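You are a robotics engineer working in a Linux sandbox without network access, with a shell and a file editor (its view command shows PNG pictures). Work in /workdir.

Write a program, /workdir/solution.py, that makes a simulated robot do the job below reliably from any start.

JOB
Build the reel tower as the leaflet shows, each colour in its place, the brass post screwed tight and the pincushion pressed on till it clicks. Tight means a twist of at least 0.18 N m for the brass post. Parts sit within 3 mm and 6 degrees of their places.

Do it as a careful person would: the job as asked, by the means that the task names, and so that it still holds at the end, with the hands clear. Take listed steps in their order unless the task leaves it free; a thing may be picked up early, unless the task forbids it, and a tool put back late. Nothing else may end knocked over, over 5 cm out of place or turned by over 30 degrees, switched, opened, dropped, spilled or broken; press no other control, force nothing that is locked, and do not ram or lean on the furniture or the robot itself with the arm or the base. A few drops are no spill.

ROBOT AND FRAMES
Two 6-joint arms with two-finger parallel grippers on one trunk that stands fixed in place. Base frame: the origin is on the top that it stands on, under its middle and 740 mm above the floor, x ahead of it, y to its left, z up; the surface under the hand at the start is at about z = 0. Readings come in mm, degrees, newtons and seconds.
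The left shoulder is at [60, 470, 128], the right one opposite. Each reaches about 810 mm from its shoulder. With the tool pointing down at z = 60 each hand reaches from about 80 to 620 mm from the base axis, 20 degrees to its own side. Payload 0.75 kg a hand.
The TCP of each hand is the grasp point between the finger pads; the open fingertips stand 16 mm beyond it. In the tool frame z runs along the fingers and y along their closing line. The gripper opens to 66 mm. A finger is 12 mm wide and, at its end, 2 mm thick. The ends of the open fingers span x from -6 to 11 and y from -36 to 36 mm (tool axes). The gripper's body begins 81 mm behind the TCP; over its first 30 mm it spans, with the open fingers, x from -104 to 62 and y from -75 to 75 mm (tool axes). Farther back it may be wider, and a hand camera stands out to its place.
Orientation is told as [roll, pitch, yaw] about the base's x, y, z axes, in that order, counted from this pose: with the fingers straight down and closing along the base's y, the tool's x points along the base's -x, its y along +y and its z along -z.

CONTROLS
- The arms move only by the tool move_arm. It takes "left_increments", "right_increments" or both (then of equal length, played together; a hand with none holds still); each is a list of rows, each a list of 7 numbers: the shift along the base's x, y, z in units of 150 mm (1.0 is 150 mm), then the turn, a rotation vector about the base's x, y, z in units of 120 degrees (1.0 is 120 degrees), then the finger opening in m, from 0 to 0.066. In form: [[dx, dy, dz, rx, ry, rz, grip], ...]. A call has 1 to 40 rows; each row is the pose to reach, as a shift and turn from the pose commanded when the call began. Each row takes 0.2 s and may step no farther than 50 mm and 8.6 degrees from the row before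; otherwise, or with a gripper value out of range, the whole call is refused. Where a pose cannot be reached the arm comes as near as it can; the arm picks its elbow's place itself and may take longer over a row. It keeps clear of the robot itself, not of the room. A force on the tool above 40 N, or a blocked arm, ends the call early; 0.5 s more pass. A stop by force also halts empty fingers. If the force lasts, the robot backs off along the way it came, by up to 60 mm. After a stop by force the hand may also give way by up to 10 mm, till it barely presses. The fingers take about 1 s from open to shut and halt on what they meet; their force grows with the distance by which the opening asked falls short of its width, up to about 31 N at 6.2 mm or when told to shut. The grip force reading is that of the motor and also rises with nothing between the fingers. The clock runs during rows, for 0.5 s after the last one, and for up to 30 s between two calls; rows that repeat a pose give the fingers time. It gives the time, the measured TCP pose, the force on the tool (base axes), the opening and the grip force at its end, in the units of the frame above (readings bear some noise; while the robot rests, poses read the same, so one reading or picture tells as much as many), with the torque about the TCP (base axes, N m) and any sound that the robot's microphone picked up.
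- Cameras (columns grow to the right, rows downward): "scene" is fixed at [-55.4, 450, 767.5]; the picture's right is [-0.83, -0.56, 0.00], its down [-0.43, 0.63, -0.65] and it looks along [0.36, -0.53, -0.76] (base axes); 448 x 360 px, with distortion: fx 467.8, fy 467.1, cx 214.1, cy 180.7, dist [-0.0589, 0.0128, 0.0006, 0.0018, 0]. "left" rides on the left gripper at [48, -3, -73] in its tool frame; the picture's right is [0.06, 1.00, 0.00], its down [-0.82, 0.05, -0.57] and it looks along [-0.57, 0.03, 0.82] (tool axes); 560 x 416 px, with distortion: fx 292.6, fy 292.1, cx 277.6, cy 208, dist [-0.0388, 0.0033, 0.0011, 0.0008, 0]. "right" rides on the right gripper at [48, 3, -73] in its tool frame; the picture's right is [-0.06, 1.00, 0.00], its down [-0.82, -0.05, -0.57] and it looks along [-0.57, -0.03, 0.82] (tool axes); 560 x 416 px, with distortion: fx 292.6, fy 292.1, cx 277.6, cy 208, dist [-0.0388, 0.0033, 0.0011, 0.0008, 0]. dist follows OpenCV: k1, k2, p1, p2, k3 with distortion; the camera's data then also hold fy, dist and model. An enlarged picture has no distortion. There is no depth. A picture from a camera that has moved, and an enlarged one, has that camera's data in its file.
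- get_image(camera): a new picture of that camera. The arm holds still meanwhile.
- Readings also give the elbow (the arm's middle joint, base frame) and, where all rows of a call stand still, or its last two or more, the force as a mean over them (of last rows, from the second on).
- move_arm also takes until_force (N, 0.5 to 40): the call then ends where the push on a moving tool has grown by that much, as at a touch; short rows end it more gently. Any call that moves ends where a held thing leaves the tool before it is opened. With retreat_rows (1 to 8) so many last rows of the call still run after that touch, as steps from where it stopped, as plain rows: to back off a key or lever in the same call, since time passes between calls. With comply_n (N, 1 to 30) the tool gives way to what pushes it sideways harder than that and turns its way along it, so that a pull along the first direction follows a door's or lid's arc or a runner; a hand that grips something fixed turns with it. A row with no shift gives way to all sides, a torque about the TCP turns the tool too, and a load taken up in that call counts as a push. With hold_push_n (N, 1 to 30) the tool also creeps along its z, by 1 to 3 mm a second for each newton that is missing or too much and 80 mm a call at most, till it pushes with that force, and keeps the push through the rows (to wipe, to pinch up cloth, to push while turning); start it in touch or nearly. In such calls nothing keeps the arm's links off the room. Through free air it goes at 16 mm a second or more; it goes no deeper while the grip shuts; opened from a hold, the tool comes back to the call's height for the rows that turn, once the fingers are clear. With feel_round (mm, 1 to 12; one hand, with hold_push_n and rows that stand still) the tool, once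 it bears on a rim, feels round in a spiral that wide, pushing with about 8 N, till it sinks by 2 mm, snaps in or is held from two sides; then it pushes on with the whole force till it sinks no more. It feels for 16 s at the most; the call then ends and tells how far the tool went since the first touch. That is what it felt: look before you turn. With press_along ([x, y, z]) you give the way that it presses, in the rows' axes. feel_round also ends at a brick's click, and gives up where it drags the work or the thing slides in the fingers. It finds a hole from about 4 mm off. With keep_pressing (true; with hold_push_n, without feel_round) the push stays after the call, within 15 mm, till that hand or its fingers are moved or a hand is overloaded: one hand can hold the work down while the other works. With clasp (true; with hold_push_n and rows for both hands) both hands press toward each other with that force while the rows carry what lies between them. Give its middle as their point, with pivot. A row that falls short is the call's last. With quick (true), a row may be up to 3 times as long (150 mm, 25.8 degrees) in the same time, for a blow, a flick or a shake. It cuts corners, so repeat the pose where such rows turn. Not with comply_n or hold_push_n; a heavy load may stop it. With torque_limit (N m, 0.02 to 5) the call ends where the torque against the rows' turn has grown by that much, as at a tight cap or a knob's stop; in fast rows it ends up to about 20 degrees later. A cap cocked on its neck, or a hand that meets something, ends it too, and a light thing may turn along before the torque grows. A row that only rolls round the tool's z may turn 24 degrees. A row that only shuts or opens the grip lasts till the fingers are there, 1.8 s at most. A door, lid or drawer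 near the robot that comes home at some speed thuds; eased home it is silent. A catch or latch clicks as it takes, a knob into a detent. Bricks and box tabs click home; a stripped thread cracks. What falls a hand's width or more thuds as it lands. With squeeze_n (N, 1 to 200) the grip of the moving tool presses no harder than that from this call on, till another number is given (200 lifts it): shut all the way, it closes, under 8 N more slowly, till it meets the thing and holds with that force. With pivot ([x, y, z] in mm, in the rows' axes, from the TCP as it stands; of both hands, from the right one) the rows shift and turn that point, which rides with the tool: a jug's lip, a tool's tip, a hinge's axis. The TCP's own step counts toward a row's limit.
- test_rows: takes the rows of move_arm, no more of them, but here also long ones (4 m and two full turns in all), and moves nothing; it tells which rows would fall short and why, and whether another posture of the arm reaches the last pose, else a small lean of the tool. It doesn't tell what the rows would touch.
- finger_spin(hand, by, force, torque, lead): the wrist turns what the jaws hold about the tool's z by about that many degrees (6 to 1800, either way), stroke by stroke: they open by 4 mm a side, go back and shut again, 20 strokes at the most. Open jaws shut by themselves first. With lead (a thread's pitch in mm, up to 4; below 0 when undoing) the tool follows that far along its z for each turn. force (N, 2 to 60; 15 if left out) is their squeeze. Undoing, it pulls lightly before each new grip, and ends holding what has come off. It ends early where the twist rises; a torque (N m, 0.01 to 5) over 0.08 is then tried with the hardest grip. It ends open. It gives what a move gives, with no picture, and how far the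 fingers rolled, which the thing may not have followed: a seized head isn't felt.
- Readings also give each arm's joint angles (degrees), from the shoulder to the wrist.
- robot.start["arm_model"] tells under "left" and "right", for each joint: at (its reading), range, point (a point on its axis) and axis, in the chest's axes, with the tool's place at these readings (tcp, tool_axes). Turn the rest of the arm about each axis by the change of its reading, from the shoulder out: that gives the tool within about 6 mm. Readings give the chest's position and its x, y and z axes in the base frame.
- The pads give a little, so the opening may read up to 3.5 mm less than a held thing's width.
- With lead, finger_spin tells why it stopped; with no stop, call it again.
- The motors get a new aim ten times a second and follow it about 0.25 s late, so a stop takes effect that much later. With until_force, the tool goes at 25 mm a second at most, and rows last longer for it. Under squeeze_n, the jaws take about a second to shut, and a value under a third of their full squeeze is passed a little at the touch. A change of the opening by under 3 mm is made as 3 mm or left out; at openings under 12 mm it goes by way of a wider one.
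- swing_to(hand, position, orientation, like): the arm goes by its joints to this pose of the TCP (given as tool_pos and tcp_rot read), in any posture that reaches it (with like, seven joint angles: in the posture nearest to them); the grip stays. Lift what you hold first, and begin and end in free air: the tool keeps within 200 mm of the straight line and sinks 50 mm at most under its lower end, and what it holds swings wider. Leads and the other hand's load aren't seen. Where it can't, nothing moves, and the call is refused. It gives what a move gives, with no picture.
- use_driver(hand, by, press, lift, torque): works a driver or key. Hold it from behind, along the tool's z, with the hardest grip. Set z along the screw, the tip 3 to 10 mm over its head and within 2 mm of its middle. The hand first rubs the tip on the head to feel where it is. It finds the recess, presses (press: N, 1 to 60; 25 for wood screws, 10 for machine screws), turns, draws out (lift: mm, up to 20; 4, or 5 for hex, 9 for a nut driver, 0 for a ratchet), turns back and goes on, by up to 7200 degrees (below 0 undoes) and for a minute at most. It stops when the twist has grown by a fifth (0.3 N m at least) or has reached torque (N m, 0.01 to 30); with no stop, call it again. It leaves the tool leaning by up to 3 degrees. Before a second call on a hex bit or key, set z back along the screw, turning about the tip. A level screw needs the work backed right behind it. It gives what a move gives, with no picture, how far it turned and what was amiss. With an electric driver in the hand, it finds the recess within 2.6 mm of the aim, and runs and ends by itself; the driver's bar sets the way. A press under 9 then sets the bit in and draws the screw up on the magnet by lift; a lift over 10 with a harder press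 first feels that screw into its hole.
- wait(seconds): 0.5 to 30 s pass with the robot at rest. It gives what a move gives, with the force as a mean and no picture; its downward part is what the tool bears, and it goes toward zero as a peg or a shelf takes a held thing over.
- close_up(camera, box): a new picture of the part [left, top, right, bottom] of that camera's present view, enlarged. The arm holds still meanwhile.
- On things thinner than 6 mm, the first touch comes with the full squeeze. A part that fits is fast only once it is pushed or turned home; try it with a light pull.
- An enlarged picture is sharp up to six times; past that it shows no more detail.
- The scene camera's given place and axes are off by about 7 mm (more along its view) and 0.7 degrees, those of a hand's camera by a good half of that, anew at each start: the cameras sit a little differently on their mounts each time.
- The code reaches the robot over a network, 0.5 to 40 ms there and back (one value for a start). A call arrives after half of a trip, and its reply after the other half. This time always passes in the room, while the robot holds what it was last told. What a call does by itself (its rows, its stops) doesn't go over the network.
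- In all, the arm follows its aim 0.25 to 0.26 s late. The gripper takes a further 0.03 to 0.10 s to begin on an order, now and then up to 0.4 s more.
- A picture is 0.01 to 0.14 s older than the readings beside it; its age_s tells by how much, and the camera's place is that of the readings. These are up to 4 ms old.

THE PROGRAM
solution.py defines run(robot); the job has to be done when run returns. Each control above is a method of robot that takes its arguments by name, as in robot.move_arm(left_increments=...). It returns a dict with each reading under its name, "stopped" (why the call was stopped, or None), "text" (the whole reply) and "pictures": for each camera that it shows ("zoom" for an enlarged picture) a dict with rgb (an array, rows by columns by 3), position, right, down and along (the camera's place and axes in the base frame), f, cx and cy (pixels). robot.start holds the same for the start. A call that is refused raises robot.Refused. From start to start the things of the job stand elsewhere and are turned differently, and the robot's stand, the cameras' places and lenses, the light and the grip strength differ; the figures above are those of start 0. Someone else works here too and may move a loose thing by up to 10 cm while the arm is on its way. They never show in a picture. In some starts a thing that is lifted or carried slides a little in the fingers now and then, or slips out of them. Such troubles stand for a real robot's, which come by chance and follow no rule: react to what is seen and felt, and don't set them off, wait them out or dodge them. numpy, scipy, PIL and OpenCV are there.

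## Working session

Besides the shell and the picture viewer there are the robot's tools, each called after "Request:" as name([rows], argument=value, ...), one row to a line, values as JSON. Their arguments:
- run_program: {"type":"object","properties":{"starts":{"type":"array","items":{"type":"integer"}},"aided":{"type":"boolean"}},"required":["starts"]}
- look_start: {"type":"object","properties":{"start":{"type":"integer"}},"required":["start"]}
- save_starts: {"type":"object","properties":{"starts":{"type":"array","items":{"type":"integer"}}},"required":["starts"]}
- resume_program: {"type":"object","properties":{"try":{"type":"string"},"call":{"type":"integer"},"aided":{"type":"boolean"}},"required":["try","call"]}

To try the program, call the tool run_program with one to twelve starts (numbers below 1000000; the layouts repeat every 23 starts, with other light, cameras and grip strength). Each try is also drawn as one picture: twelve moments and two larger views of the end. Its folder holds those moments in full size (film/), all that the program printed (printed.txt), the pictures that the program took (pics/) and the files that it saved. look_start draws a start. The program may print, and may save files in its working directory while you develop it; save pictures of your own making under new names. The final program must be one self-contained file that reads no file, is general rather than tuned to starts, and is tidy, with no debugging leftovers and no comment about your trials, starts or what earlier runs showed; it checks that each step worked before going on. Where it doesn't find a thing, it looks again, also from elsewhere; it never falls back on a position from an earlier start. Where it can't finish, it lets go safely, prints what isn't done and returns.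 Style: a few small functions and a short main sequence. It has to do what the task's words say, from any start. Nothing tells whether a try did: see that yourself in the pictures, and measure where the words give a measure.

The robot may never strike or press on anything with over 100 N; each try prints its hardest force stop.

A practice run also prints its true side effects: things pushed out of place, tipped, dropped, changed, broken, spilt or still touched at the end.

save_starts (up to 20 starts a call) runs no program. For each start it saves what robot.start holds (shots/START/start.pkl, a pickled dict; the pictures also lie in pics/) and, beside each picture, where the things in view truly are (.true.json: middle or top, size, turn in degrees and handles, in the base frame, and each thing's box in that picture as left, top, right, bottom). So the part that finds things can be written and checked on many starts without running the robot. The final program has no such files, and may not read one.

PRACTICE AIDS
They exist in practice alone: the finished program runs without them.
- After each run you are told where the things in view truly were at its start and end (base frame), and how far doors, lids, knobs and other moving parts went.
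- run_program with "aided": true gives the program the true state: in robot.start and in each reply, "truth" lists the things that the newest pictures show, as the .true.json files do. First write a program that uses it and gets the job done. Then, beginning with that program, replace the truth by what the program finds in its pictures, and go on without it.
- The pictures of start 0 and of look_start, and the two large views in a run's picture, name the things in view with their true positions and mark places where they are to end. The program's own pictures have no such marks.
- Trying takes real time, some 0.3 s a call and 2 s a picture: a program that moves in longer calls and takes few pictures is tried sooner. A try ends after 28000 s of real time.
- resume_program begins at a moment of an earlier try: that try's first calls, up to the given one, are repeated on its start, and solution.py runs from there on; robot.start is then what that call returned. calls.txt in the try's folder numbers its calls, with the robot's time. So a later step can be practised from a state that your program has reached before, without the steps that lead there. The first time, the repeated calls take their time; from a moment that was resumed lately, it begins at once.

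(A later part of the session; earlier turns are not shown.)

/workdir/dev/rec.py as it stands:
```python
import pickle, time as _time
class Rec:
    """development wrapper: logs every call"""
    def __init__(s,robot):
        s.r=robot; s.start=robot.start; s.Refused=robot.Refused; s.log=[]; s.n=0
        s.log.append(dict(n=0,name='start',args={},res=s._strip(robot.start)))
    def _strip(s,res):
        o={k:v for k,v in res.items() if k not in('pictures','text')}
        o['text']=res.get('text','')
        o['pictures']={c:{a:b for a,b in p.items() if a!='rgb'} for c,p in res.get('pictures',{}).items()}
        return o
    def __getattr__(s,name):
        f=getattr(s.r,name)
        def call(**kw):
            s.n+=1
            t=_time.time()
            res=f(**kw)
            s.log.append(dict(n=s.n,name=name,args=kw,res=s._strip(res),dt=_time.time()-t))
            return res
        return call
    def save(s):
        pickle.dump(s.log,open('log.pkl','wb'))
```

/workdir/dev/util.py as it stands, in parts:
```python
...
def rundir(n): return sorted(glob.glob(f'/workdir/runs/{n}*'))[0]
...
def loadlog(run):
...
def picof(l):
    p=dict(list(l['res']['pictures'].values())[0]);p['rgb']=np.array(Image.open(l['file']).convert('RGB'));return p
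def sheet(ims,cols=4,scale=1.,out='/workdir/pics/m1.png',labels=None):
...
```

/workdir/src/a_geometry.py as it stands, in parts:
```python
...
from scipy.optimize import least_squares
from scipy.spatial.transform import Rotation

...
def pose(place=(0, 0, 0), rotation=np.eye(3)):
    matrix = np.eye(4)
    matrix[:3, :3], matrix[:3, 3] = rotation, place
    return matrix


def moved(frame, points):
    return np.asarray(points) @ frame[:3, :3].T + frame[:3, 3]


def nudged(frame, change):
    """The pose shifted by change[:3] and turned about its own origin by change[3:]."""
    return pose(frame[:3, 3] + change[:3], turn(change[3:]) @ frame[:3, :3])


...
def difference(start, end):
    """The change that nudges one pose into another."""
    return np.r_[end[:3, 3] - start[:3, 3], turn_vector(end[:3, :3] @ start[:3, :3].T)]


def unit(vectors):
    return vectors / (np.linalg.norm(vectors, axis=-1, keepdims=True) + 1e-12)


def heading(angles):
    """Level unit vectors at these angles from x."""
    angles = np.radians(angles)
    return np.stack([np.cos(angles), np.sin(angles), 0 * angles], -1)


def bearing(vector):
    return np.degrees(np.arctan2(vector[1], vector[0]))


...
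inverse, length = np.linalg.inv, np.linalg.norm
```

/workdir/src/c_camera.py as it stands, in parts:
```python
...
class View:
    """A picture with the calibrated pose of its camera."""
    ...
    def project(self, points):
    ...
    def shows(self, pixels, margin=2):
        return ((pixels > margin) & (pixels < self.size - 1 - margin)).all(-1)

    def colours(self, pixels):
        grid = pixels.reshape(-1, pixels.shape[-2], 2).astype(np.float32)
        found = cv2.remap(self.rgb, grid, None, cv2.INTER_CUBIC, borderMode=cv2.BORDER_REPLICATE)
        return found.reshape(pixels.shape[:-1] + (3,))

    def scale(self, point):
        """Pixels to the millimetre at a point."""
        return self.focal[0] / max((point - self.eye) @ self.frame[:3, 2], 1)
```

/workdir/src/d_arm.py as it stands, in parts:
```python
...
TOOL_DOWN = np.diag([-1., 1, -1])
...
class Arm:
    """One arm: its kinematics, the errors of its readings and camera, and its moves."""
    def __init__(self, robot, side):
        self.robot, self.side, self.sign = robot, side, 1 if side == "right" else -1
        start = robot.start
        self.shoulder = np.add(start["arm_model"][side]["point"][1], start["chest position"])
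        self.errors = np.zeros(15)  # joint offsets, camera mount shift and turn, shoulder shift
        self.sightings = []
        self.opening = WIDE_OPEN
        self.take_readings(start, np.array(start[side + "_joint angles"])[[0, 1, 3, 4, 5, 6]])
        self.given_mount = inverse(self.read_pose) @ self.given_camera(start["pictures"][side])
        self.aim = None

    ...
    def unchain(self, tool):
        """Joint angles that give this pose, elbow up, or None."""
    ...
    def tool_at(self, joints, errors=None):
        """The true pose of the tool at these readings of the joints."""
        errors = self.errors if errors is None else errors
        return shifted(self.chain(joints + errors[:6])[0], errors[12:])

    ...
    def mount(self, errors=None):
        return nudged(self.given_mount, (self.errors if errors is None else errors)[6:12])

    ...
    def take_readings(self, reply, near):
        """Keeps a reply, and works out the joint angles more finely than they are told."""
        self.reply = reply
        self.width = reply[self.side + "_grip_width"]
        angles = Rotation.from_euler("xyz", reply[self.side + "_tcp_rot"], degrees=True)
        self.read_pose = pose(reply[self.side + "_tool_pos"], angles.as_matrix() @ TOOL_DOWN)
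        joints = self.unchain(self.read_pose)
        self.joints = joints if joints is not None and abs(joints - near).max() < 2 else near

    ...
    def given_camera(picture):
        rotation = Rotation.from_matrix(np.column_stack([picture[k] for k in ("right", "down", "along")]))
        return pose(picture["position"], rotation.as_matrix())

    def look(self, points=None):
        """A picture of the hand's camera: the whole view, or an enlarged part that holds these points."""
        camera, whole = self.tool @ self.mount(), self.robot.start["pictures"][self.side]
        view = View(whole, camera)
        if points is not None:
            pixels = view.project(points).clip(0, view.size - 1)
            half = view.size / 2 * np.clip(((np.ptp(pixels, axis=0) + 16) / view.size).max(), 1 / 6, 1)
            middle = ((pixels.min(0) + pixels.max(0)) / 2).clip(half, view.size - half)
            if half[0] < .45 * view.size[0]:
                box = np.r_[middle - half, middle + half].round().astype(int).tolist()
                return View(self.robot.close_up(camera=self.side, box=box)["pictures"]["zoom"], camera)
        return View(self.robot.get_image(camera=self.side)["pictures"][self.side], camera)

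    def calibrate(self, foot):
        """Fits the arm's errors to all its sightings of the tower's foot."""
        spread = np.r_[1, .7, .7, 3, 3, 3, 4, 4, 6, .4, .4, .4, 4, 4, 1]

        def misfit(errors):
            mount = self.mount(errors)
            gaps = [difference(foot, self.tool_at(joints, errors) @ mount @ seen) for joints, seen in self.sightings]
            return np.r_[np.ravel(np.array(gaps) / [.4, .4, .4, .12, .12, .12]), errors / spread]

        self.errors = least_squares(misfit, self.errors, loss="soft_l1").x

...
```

View /workdir/pics/m1.png

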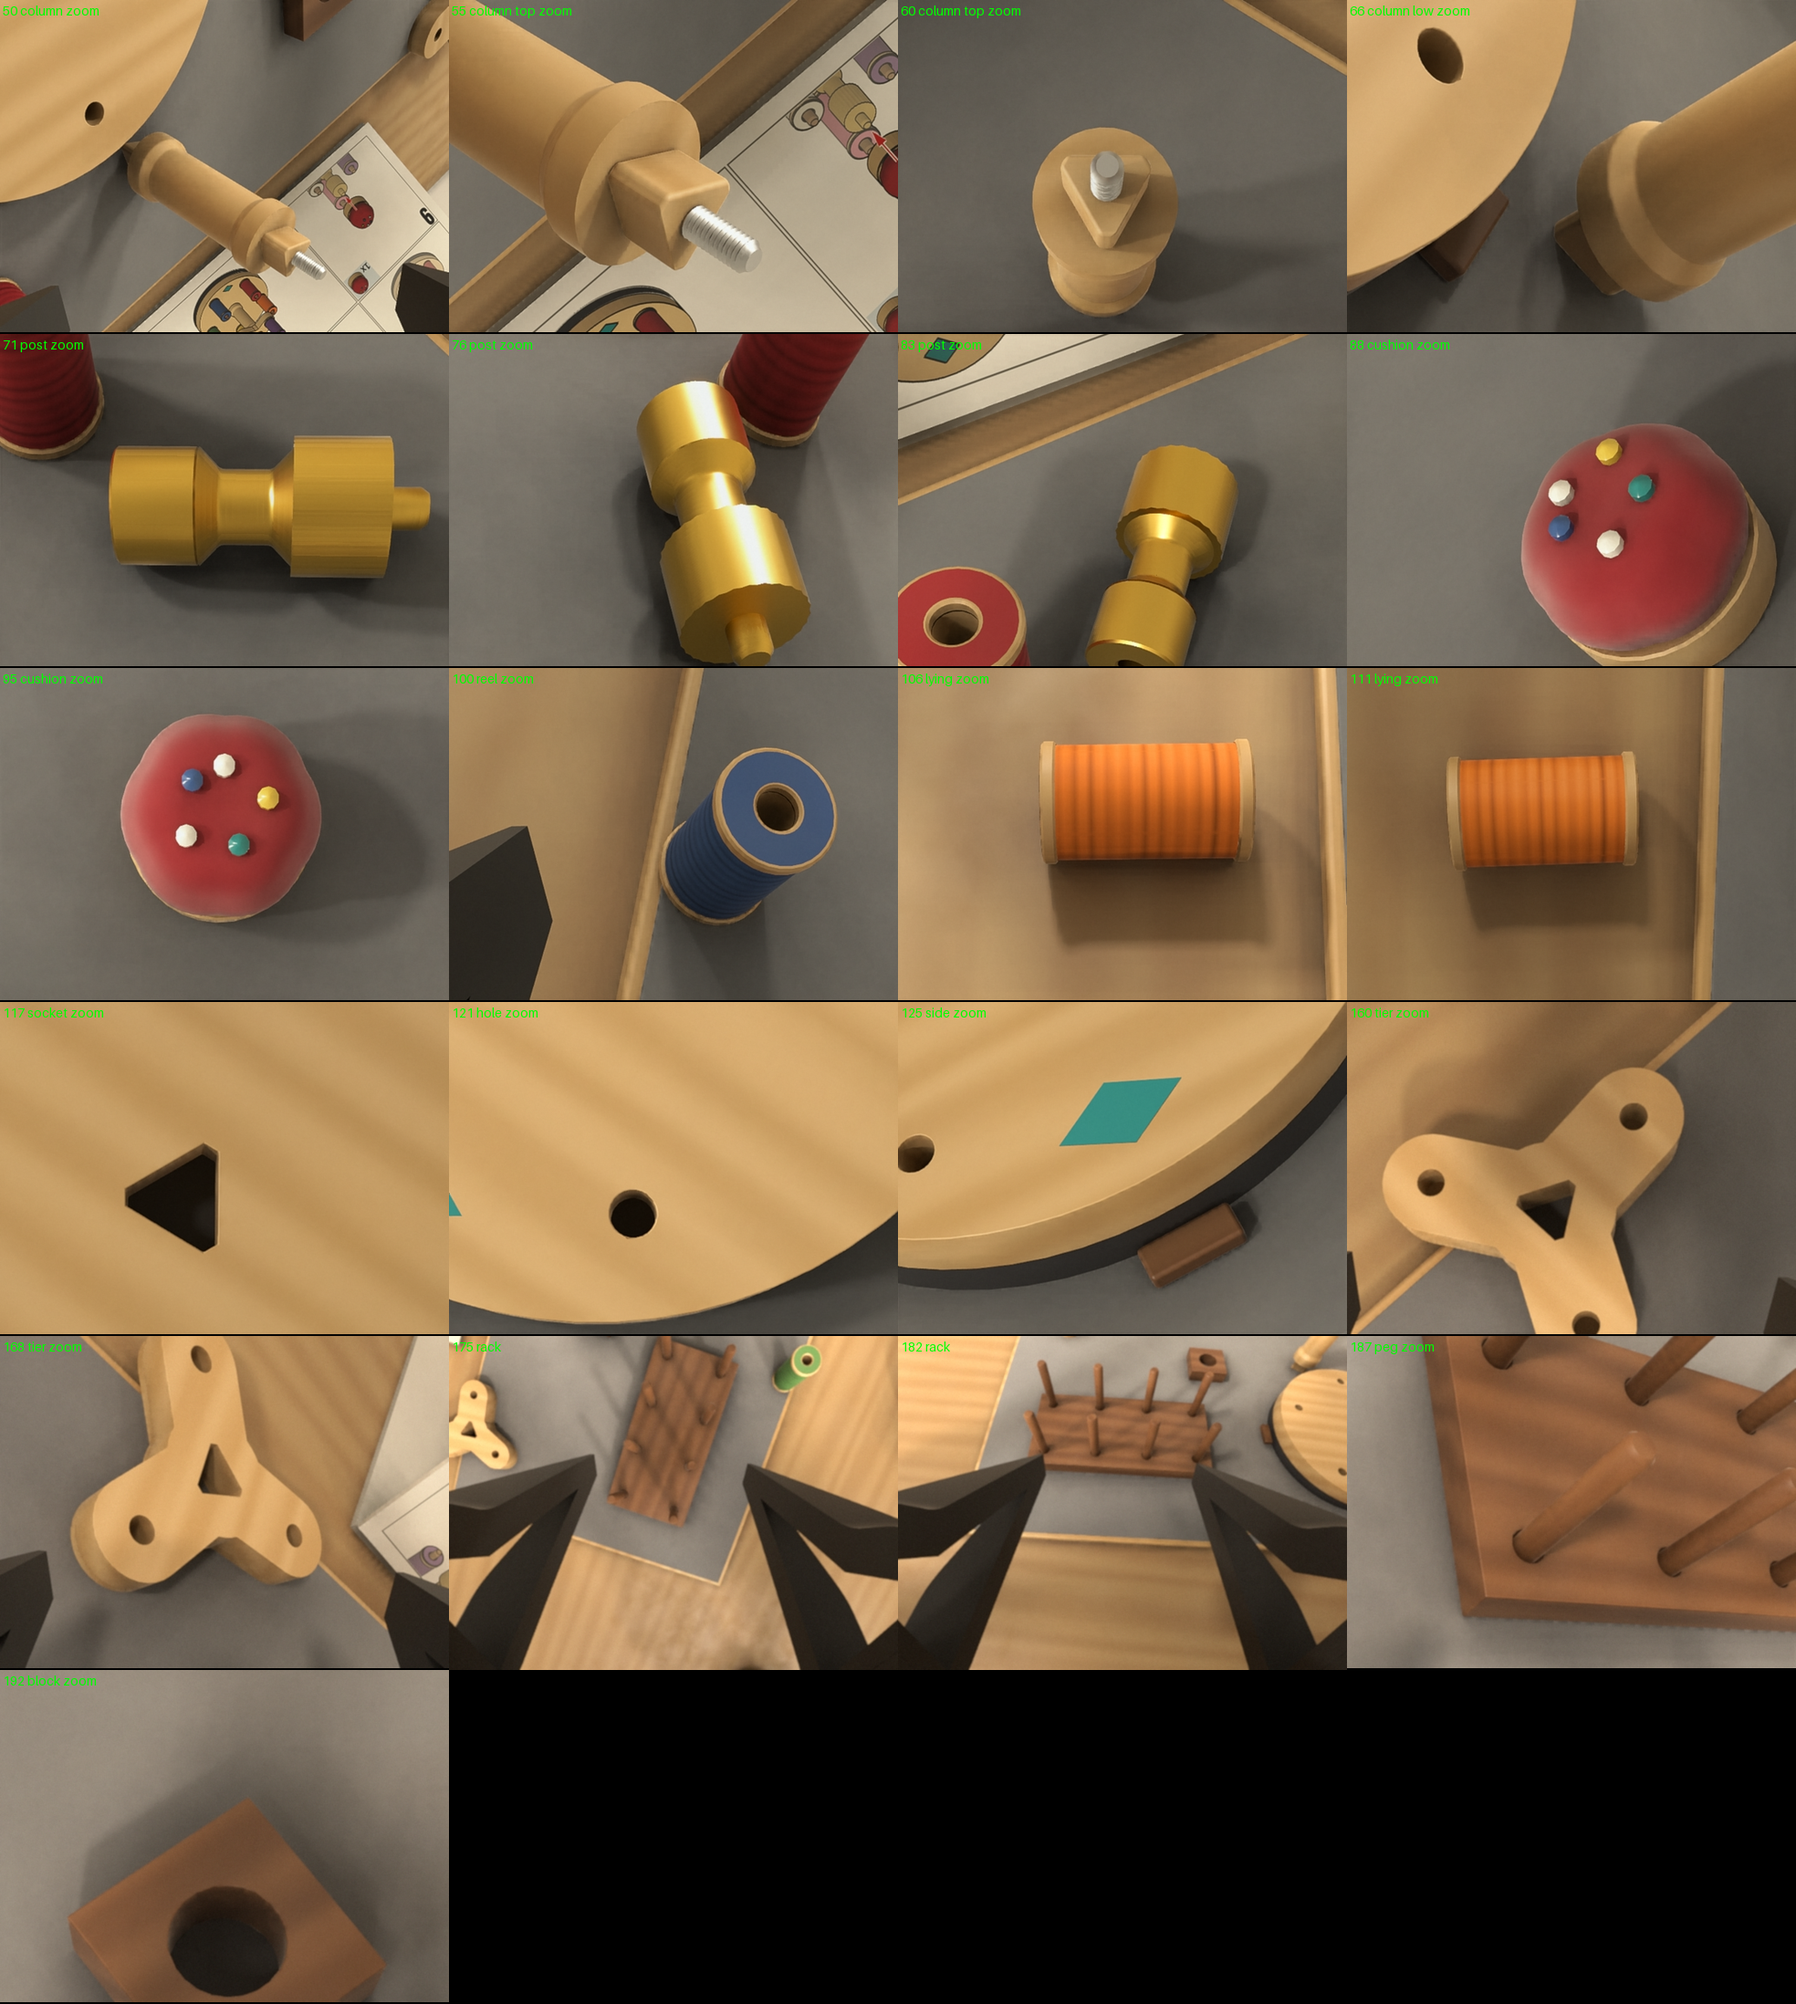

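```bash
cd /workdir; python3 - <<'E'
s=open('src/a_geometry.py').read()
s=s.replace("from scipy.spatial.transform import Rotation","from scipy.spatial import ConvexHull\nfrom scipy.spatial.transform import Rotation")
open('src/a_geometry.py','w').write(s)
s=open('src/d_arm.py').read()
s=s.replace('''        self.given_mount = inverse(self.read_pose) @ self.given_camera(start["pictures"][side])
''','''        camera = inverse(self.read_pose) @ self.given_camera(start["pictures"][side])
        self.given_mount = pose([47.7, 2.9 * self.sign, -72.6], camera[:3, :3])
''')
s=s.replace('''        self.read_pose = pose(reply[self.side + "_tool_pos"], angles.as_matrix() @ TOOL_DOWN)
        joints = self.unchain(self.read_pose)
''','''        self.take_pose(pose(reply[self.side + "_tool_pos"], angles.as_matrix() @ TOOL_DOWN), near)

    def take_pose(self, read_pose, near):
        self.read_pose, joints = read_pose, self.unchain(read_pose)
''')
a=s.index('    def look(self');b=s.index('    def calibrate')
s=s[:a]+'''    def box_around(self, points):
        """The part of the picture that holds these points, or None if that is most of it."""
        view = View(self.robot.start["pictures"][self.side], self.tool @ self.mount())
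        pixels = view.project(points).clip(0, view.size - 1)
        half = view.size / 2 * np.clip(((np.ptp(pixels, axis=0) + 16) / view.size).max(), 1 / 6, 1)
        middle = ((pixels.min(0) + pixels.max(0)) / 2).clip(half, view.size - half)
        return np.r_[middle - half, middle + half].round().astype(int).tolist() if half[0] < .45 * view.size[0] else None

    def look(self, points=None):
        """A picture of the hand's camera: the whole view, or an enlarged part that holds these points."""
        box = None if points is None else self.box_around(points)
        reply = self.robot.close_up(camera=self.side, box=box) if box else self.robot.get_image(camera=self.side)
        return self.view_of(reply["pictures"]["zoom" if box else self.side])

    def view_of(self, picture):
        self.take_pose(self.given_camera(picture) @ inverse(self.given_mount), self.joints)
        return View(picture, self.tool @ self.mount(), [(fingers(self.width, 1.5), self.tool)])

'''+s[b:]
open('src/d_arm.py','w').write(s)
E
cat > src/b_shapes.py <<'E'


# ------------------------------------------------------------------ shapes

def ring(radius, height, centre=(0, 0), count=24):
    return radius * heading(np.arange(count) * 360 / count) + [*centre, height]


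def flat(corners, height):
    return np.c_[corners, np.full(len(corners), height)]


def box_corners(*spans):
    return np.array(list(itertools.product(*spans)), float)


class Shape:
    """Convex pieces for hiding and bumping, and the lines that a camera sees on them."""

    def __init__(self):
        self.planes, self.corners, self.cones = [], np.zeros((0, 3)), []
        self.points, self.tangents, self.skin, self.normals = (np.zeros((0, 3)) for _ in range(4))

    def solid(self, corners, spacing=4.):
        hull = ConvexHull(corners)
        self.planes.append(np.unique(hull.equations.round(5), axis=0))
        self.corners = np.r_[self.corners, corners[hull.vertices]]
        if spacing:
            triangles, random = corners[hull.simplices], np.random.default_rng(0)
            areas = length(np.cross(triangles[:, 1] - triangles[:, 0], triangles[:, 2] - triangles[:, 0]), axis=1)
            chosen = random.choice(len(areas), int(hull.area / spacing ** 2) + 1, p=areas / areas.sum())
            self.skin = np.r_[self.skin, np.einsum("ij,ijk->ik", random.dirichlet([1, 1, 1], len(chosen)), triangles[chosen])]
            self.normals = np.r_[self.normals, hull.equations[chosen, :3]]
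        return self

    def turned(self, *profile, outlined=True):
        """A convex turned piece from its (radius, height) profile."""
        self.cones += list(zip(profile, profile[1:])) if outlined else []
        return self.solid(np.vstack([ring(radius, height) for radius, height in profile]))

    def prism(self, corners, low, high, spacing=4.):
        return self.solid(np.r_[flat(corners, low), flat(corners, high)], spacing)

    def line(self, points, tangents):
        self.points, self.tangents = np.r_[self.points, points], np.r_[self.tangents, unit(tangents)]
        return self

    def circle(self, radius, height, centre=(0, 0)):
        points = ring(radius, height, centre, int(np.clip(3 * radius, 20, 120)))
        return self.line(points, np.cross(Z, points - [*centre, height]))

    def edges(self, corners, closed=True, spacing=2.):
        for start, end in list(zip(corners, np.roll(corners, -1, 0)))[:None if closed else -1]:
            count = int(length(end - start) / spacing)
            steps = (np.arange(count)[:, None] + 1) / (count + 1)
            self.line(start + steps * (end - start), np.tile(end - start, (count, 1)))
        return self

    def lines_from(self, eye):
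        """Points and tangents of the lines, with the outlines of turned pieces as this eye sees them."""
        points, tangents = [self.points], [self.tangents]
        for (low_radius, low), (high_radius, high) in self.cones:
            cosine = (low_radius + (high_radius - low_radius) * (eye[2] - low) / (high - low)) / (length(eye[:2]) + 1e-6)
            if abs(cosine) < .97:
                count = int(abs(high - low) / 1.6) + 1
                steps = (np.arange(count)[:, None] + .5) / count
                for side in heading(bearing(eye) + np.degrees(np.arccos(cosine)) * np.array([1, -1])):
                    start, end = low_radius * side + low * Z, high_radius * side + high * Z
                    points.append(start + steps * (end - start))
                    tangents.append(np.tile(unit(end - start), (count, 1)))
        return np.vstack(points), np.vstack(tangents)

    def distance(self, points):
        """About how far the points lie outside."""
        return np.min([(points @ planes[:, :3].T + planes[:, 3]).max(-1) for planes in self.planes], 0)

    def hides(self, eye, points):
        """Which of the points lie behind or inside, as seen from the eye."""
        hidden = np.zeros(len(points), bool)
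        for planes in self.planes:
            height = points @ planes[:, :3].T + planes[:, 3] + .12
            slope = (eye - points) @ planes[:, :3].T + 1e-9
            crossing = -height / slope
            enters, leaves = np.where(slope < 0, crossing, 0).max(1), np.where(slope > 0, crossing, 1).min(1)
            hidden |= np.maximum(enters, 0) < np.minimum(leaves, 1)
        return hidden


def fingers(opening, margin=0.):
    """The two fingers in the tool's frame, grown by a margin."""
    shape = Shape()
    sections = [(16, -1.5, 10.5, 0, 2.5), (-22, -19, 18, 1.5, 19), (-48, -30, 30, 3, 28), (-62, -31, 31, 4, 29)]
    for side in (1, -1):
        shape.solid(np.vstack([box_corners((back - margin, front + margin),
                                           (side * (opening / 2 + inner - margin), side * (opening / 2 + outer + margin)),
                                           [height + margin]) for height, back, front, inner, outer in sections]), 0)
    return shape


def triangle(side, corner):
    """Corners of a triangle with cut corners, one of them on x; its sides and cuts lie that far from the middle."""
    half = (side - corner / 2) / np.sin(np.radians(60))
    return np.array([(corner * heading(angle) + sign * half * heading(angle + 90))[:2]
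                     for angle in (0, 120, 240) for sign in (-1, 1)])


FOOT_HOLES = 66.3 * heading(np.arange(5) * 72.)


def foot_shape():
    """The round foot; its origin is the middle of its top, and its diamond lies toward -x."""
    shape = Shape().turned((85.05, -24), (85.05, 0), outlined=False).circle(85.05, 0)
    for hole in FOOT_HOLES:
        shape.circle(4, 0, hole[:2])
    shape.edges(flat([(-61.65, 0), (-69.25, 12.7), (-76.85, 0), (-69.25, -12.7)], 0))
    return shape
E
cat >> src/c_camera.py <<'E'

    def hidden(self, points, others=()):
        hidden = np.zeros(len(points), bool)
        for shape, frame in [*self.occluders, *others]:
            back = inverse(frame)
            hidden |= shape.hides(moved(back, self.eye), moved(back, points))
        return hidden


class EdgeScan:
    """The edges that a picture shows across the lines of a shape, within `reach` mm of where they should be."""

    STEPS = 30

    def __init__(self, view, shape, frame, reach):
        points, tangents = shape.lines_from(moved(inverse(frame), view.eye))
        points, tangents = moved(frame, points), tangents @ frame[:3, :3].T
        seen = view.shows(view.project(points)) & ~view.hidden(points, [(shape, frame)])
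        self.points, tangents = points[seen], tangents[seen]
        self.pixels = view.project(self.points)
        along = unit(view.project(self.points + .1 * tangents) - self.pixels)
        self.across = along[:, ::-1] * [1, -1]
        self.scale = view.scale(frame[:3, 3])
        self.step = max(reach * self.scale / self.STEPS, .4)
        self.slopes = np.stack([((view.project(moved(nudged(pose(frame[:3, 3]), change), self.points - frame[:3, 3]))
                                  - self.pixels) * self.across).sum(1) / (.01 * self.step) for change in .01 * np.eye(6)], 1)
        self.strength, self.place = self.find_edges(view, along) if seen.any() else np.zeros((2, 0, 2 * self.STEPS + 1))

    def find_edges(self, view, along):
        """For each point and step across its line: how sure an edge is there, and exactly where."""
        steps = np.arange(-self.STEPS, self.STEPS + 1)
        grid = self.pixels[:, None] + self.across[:, None] * (steps * self.step)[:, None]
        spread = np.clip(.35 * self.scale, .7, 4)
        profile = np.mean([view.colours(grid + along[:, None] * spread * k) for k in (-1, -.5, 0, .5, 1)], 0)
        blur = max(.8 / self.step, .8)
        slope = length(gaussian_filter1d(np.log(profile.clip(0) + 25), blur, axis=1, order=1), axis=2) * blur
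        before, after = np.roll(slope, 1, 1), np.roll(slope, -1, 1)
        peak = (slope > before) & (slope >= after) & view.shows(grid, 1) & (abs(steps) < self.STEPS)
        sure = slope ** 2 / (slope ** 2 + .035 ** 2) * (.6 + .4 * slope / (slope + .1))
        return peak * sure, steps + (before - after) / np.minimum(2 * (before - 2 * slope + after), -1e-6)


def fit(shape, frame, views, spread, reaches=(6, 2.5, 1), prior=None):
    """The pose at which the shape's lines lie on the pictures' edges, and the share of them that do.

    `spread` holds the likely error of `frame`: six numbers, or a matrix whose columns are the ways it may be off.
    """
    ways = np.diag(spread) if np.ndim(spread) == 1 else np.asarray(spread)
    start, amounts, random = frame, np.zeros(ways.shape[1]), np.random.default_rng(0)
    for reach in reaches:
        scans = [EdgeScan(view, shape, frame, reach) for view in views]
        strength, place, slopes = (np.vstack([getattr(scan, name) for scan in scans]) for name in ("strength", "place", "slopes"))
        if len(strength) < 10:
            return frame, 0.
        amounts = best_amounts(strength, place, slopes @ ways, amounts, random)
        frame = nudged(start, ways @ amounts)
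    scans = [EdgeScan(view, shape, frame, 1) for view in views]
    near = [(scan.strength * (abs(scan.place) * scan.step < max(.25 * scan.scale, .8))).max(1) for scan in scans]
    return frame, float(np.mean(np.concatenate(near) > .25)) if sum(map(len, near)) else 0.


def best_amounts(strength, place, slopes, amounts, random):
    """Searches the scans for the change that puts most points on edges, first at random and then by least squares."""
    steps, rows = EdgeScan.STEPS, np.arange(len(strength))
    identity, change = np.eye(len(amounts)), np.zeros(len(amounts))
    normal = slopes.T @ slopes / len(slopes)
    for width in (5, 3.5, 2.5, 1.7):
        offsets = np.arange(-steps, steps + 1)
        near = (strength[:, :, None] * np.exp(-.5 * ((offsets[:, None] - offsets) / width) ** 2)).max(1)
        scatter = np.linalg.cholesky(inverse(identity + normal / (width ** 2 / 2) ** 2))
        tries = change + random.normal(size=(1200, len(change))) @ scatter.T * random.uniform(0, 1.2, (1200, 1))
        index = (tries @ slopes.T).round().astype(int).clip(-steps, steps) + steps
        scores = near[rows, index].sum(1) - .01 * len(rows) * ((amounts + tries) ** 2).sum(1)
        change = tries[scores.argmax()]
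    for width in (2.5, 2, 1.5, 1.5, 1.5):
        weights = strength * np.exp(-.5 * ((place - (slopes @ change)[:, None]) / width) ** 2)
        chosen = weights.argmax(1)
        weights = weights[rows, chosen, None] * slopes / (4 * width ** 2)
        change = np.linalg.solve(weights.T @ slopes + identity, weights.T @ place[rows, chosen] - amounts)
    return amounts + change
E
cat > dev/off.py <<'E'
"""offline helpers on top of src"""
import sys,glob,os; sys.path.insert(0,'/workdir/dev')
exec(''.join(open(f).read() for f in sorted(glob.glob('/workdir/src/[a-y]_*.py'))))
from util import *
def fake(log,d):
    class R: start=dict(log[0]['res'])
    R.start['pictures']={c:dict(p,rgb=np.array(Image.open(f'{d}/pics/000_{c}.png').convert('RGB'))) for c,p in R.start['pictures'].items()}
    return R
def viewof(arm,l):
    arm.take_readings(l['state'],np.array(l['state'][arm.side+'_joint angles'])[[0,1,3,4,5,6]])
    return arm.view_of(picof(l))
def draw(view,items,s=1):
    im=cv2.resize(view.rgb.clip(0,255).astype('u1'),None,fx=s,fy=s,interpolation=cv2.INTER_CUBIC)
    for shape,frame in items:
        sc=EdgeScan(view,shape,frame,1)
        ok=(sc.strength*(abs(sc.place)*sc.step<max(.25*sc.scale,.8))).max(1)>.25 if len(sc.pixels) else []
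        for p,k in zip(sc.pixels,ok): cv2.circle(im,tuple(((p*s+(s-1)/2)*16).round().astype(int).tolist()),18,(0,255,0) if k else (255,0,255),-1,cv2.LINE_AA,4)
    return im
def plane(view,O,U,V,ur,vr,s,grid=5):
    a,b=np.meshgrid(np.arange(*ur,1/s),np.arange(*vr,1/s)[::-1])
    im=view.colours(view.project(O+a[...,None]*U+b[...,None]*V)).clip(0,255).astype('u1');H,W=a.shape
    for u in range(int(np.ceil(ur[0]/grid))*grid,int(ur[1]),grid):
        for v in range(int(np.ceil(vr[0]/grid))*grid,int(vr[1]),grid):
            c=(int(round((u-ur[0])*s)),int(round(H-1-(v-vr[0])*s)))
            cv2.circle(im,c,2 if u%10==0 and v%10==0 else 1,(255,0,0) if u==0 or v==0 else (0,255,255),-1)
            if u==0 and v%10==0: cv2.putText(im,str(v),(0,c[1]+4),0,.45,(0,255,0))
    return im
E
cat > dev/g1.py <<'E'
exec(open('dev/off.py').read())
import time
log=loadlog('009');R=fake(log,rundir('009'));arms={s:Arm(R,s) for s in('left','right')}
F=pose([300,-120,33]);foot=foot_shape();ims=[]
for l in log:
    if l.get('tag')=='foot' and 'file' in l:
        arm=arms[l['args']['camera']];v=viewof(arm,l);t=time.time()
        T,s=fit(foot,F,[v],[10,10,8,3,3,3],(25,8,3,1.5));print(arm.side,difference(F,T),s,time.time()-t)
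        arm.sightings.append((arm.joints,inverse(v.frame)@T));ims.append(draw(v,[(foot,T)]))
for a in arms.values():
    a.calibrate(F);print(a.errors);print(np.array([difference(F,a.tool_at(j)@a.mount()@s) for j,s in a.sightings]))
pickle.dump({s:a.errors for s,a in arms.items()},open('dev/err009.pkl','wb'))
sheet(ims[::2],4,.85)
E
python3 dev/g1.py
```

```text
right [-1.68  1.64  4.25  1.63  0.91 -0.22] 0.9954337899543378 0.1607978343963623
right [ 6.17 -5.01  3.94  1.07  0.32 -1.35] 0.987012987012987 0.164947509765625
right [-9.31 -3.16 -5.72  0.57  1.76  0.19] 0.9912280701754386 0.1513230800628662
right [ 7.37  3.38  6.07  1.75 -0.02 -0.86] 0.9821428571428571 0.15255379676818848
right [-9.92  3.36 -1.19  1.37  1.49  0.5 ] 0.9793388429752066 0.15564918518066406
right [ 0.91  3.38  4.15  1.67  0.66 -0.43] 0.9945652173913043 0.1263425350189209
right [-6.74  6.27 -1.62  1.61  0.84  1.15] 0.9554655870445344 0.16240644454956055
right [0.25 7.87 4.02 2.24 0.46 0.19] 0.9625 0.16544628143310547
left [ 0.22  4.29 -7.16  1.47 -2.75 -2.14] 0.8548387096774194 0.16721534729003906
left [ 3.65  5.33 -3.41  2.52 -2.43 -1.91] 0.8387096774193549 0.15757298469543457
left [-0.22  6.24 -8.96  1.   -2.58 -2.14] 0.8064516129032258 0.17249727249145508
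left [ 2.82 12.33 -7.81 -0.76 -2.67  0.3 ] 0.5887096774193549 0.1714310646057129
left [ 1.4   2.74 -5.12  2.5  -2.49 -2.08] 0.9173553719008265 0.1595628261566162
[ 0.34 -0.11 -0.38  0.75 -0.17  3.22  1.65  0.99 -1.09  0.33  0.1  -0.05  3.05 -0.16 -0.29]
[[-0.01 -0.37 -0.09  0.2   0.04 -0.03]
 [-0.01  0.19 -0.08 -0.05 -0.12  0.01]
 [ 0.09  0.03  0.34  0.49  0.01  0.  ]
 [-0.91  4.58  0.59 -2.51 -0.09  2.5 ]
 [ 0.36 -0.56 -1.07  0.03 -0.04 -0.11]]
[ 0.1   0.08 -0.03 -1.82  0.81  0.42  1.4  -1.79  1.76 -0.22 -0.02  0.02 -0.77  3.45  0.08]
[[-0.06 -0.01  0.15 -0.07  0.11  0.03]
 [-0.01  0.1  -0.04  0.07  0.03 -0.11]
 [-0.05 -0.07 -0.02 -0.04 -0.07  0.05]
 [ 0.14 -0.02 -0.32  0.13  0.07  0.01]
 [-0.01  0.02  0.25 -0.03  0.01  0.  ]
 [ 0.07  0.24 -0.64 -0.08  0.02 -0.01]
 [-0.09 -0.03  0.02  0.03 -0.37  0.15]
 [ 0.04 -0.26  0.36  0.25 -0.11 -0.09]]
```

View /workdir/pics/m1.png

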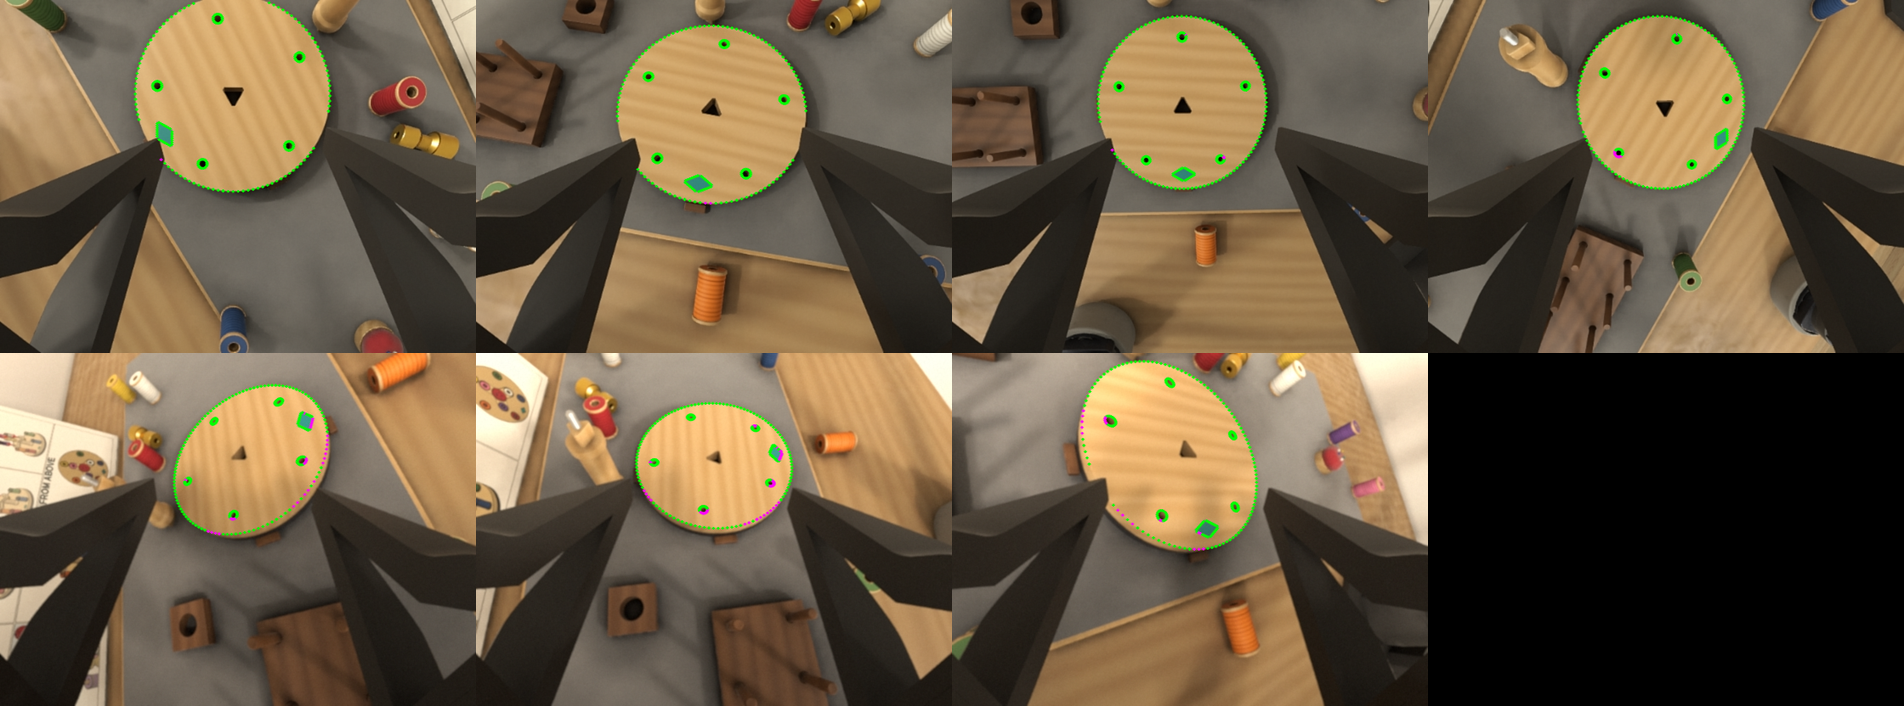

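```bash
cd /workdir && ls -la && cat build.sh && ls src dev && wc -l src/*.py dev/*.py
```

```text
total 72
drwxr-xr-x  9 agent agent  4096 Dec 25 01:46 .
drwxr-xr-x 22 root  root   4096 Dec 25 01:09 ..
drwxr-xr-x  2 agent agent  4096 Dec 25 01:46 __pycache__
-rwxr-xr-x  1 agent agent   147 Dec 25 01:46 build.sh
drwxr-xr-x  2 agent agent  4096 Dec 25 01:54 dev
-rw-r--r--  1 agent agent   702 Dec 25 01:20 m.py
-rw-r--r--  1 agent agent   531 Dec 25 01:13 montage.py
drwxr-xr-x  2 agent agent  4096 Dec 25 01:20 pics
drwxr-xr-x 12 agent agent  4096 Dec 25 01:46 runs
drwxr-xr-x 42 agent agent  4096 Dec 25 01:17 shots
-rw-r--r--  1 agent agent 17505 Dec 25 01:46 solution.py
drwxr-xr-x  2 agent agent  4096 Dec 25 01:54 src
drwxr-xr-x  3 agent agent  4096 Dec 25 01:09 start0
#!/bin/bash
# usage: build.sh extra.py...   (development build)
cat src/[a-y]_*.py dev/rec.py "$@" > solution.py
python3 -m py_compile solution.py
dev:
a1.py
a2.py
a3.py
a4.py
a5.py
a6.py
cal006.pkl
cal007.pkl
err009.pkl
exp1.py
exp2.py
exp3.py
fit0.py
g1.py
geo.py
kin.py
off.py
rec.py
util.py

src:
a_geometry.py
b_shapes.py
c_camera.py
d_arm.py
   81 src/a_geometry.py
  116 src/b_shapes.py
  116 src/c_camera.py
  197 src/d_arm.py
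   17 dev/a1.py
   35 dev/a2.py
   37 dev/a3.py
   23 dev/a4.py
   20 dev/a5.py
   19 dev/a6.py
   34 dev/exp1.py
   44 dev/exp2.py
   50 dev/exp3.py
   36 dev/fit0.py
   13 dev/g1.py
   43 dev/geo.py
   34 dev/kin.py
   27 dev/off.py
   22 dev/rec.py
   45 dev/util.py
 1009 total
```

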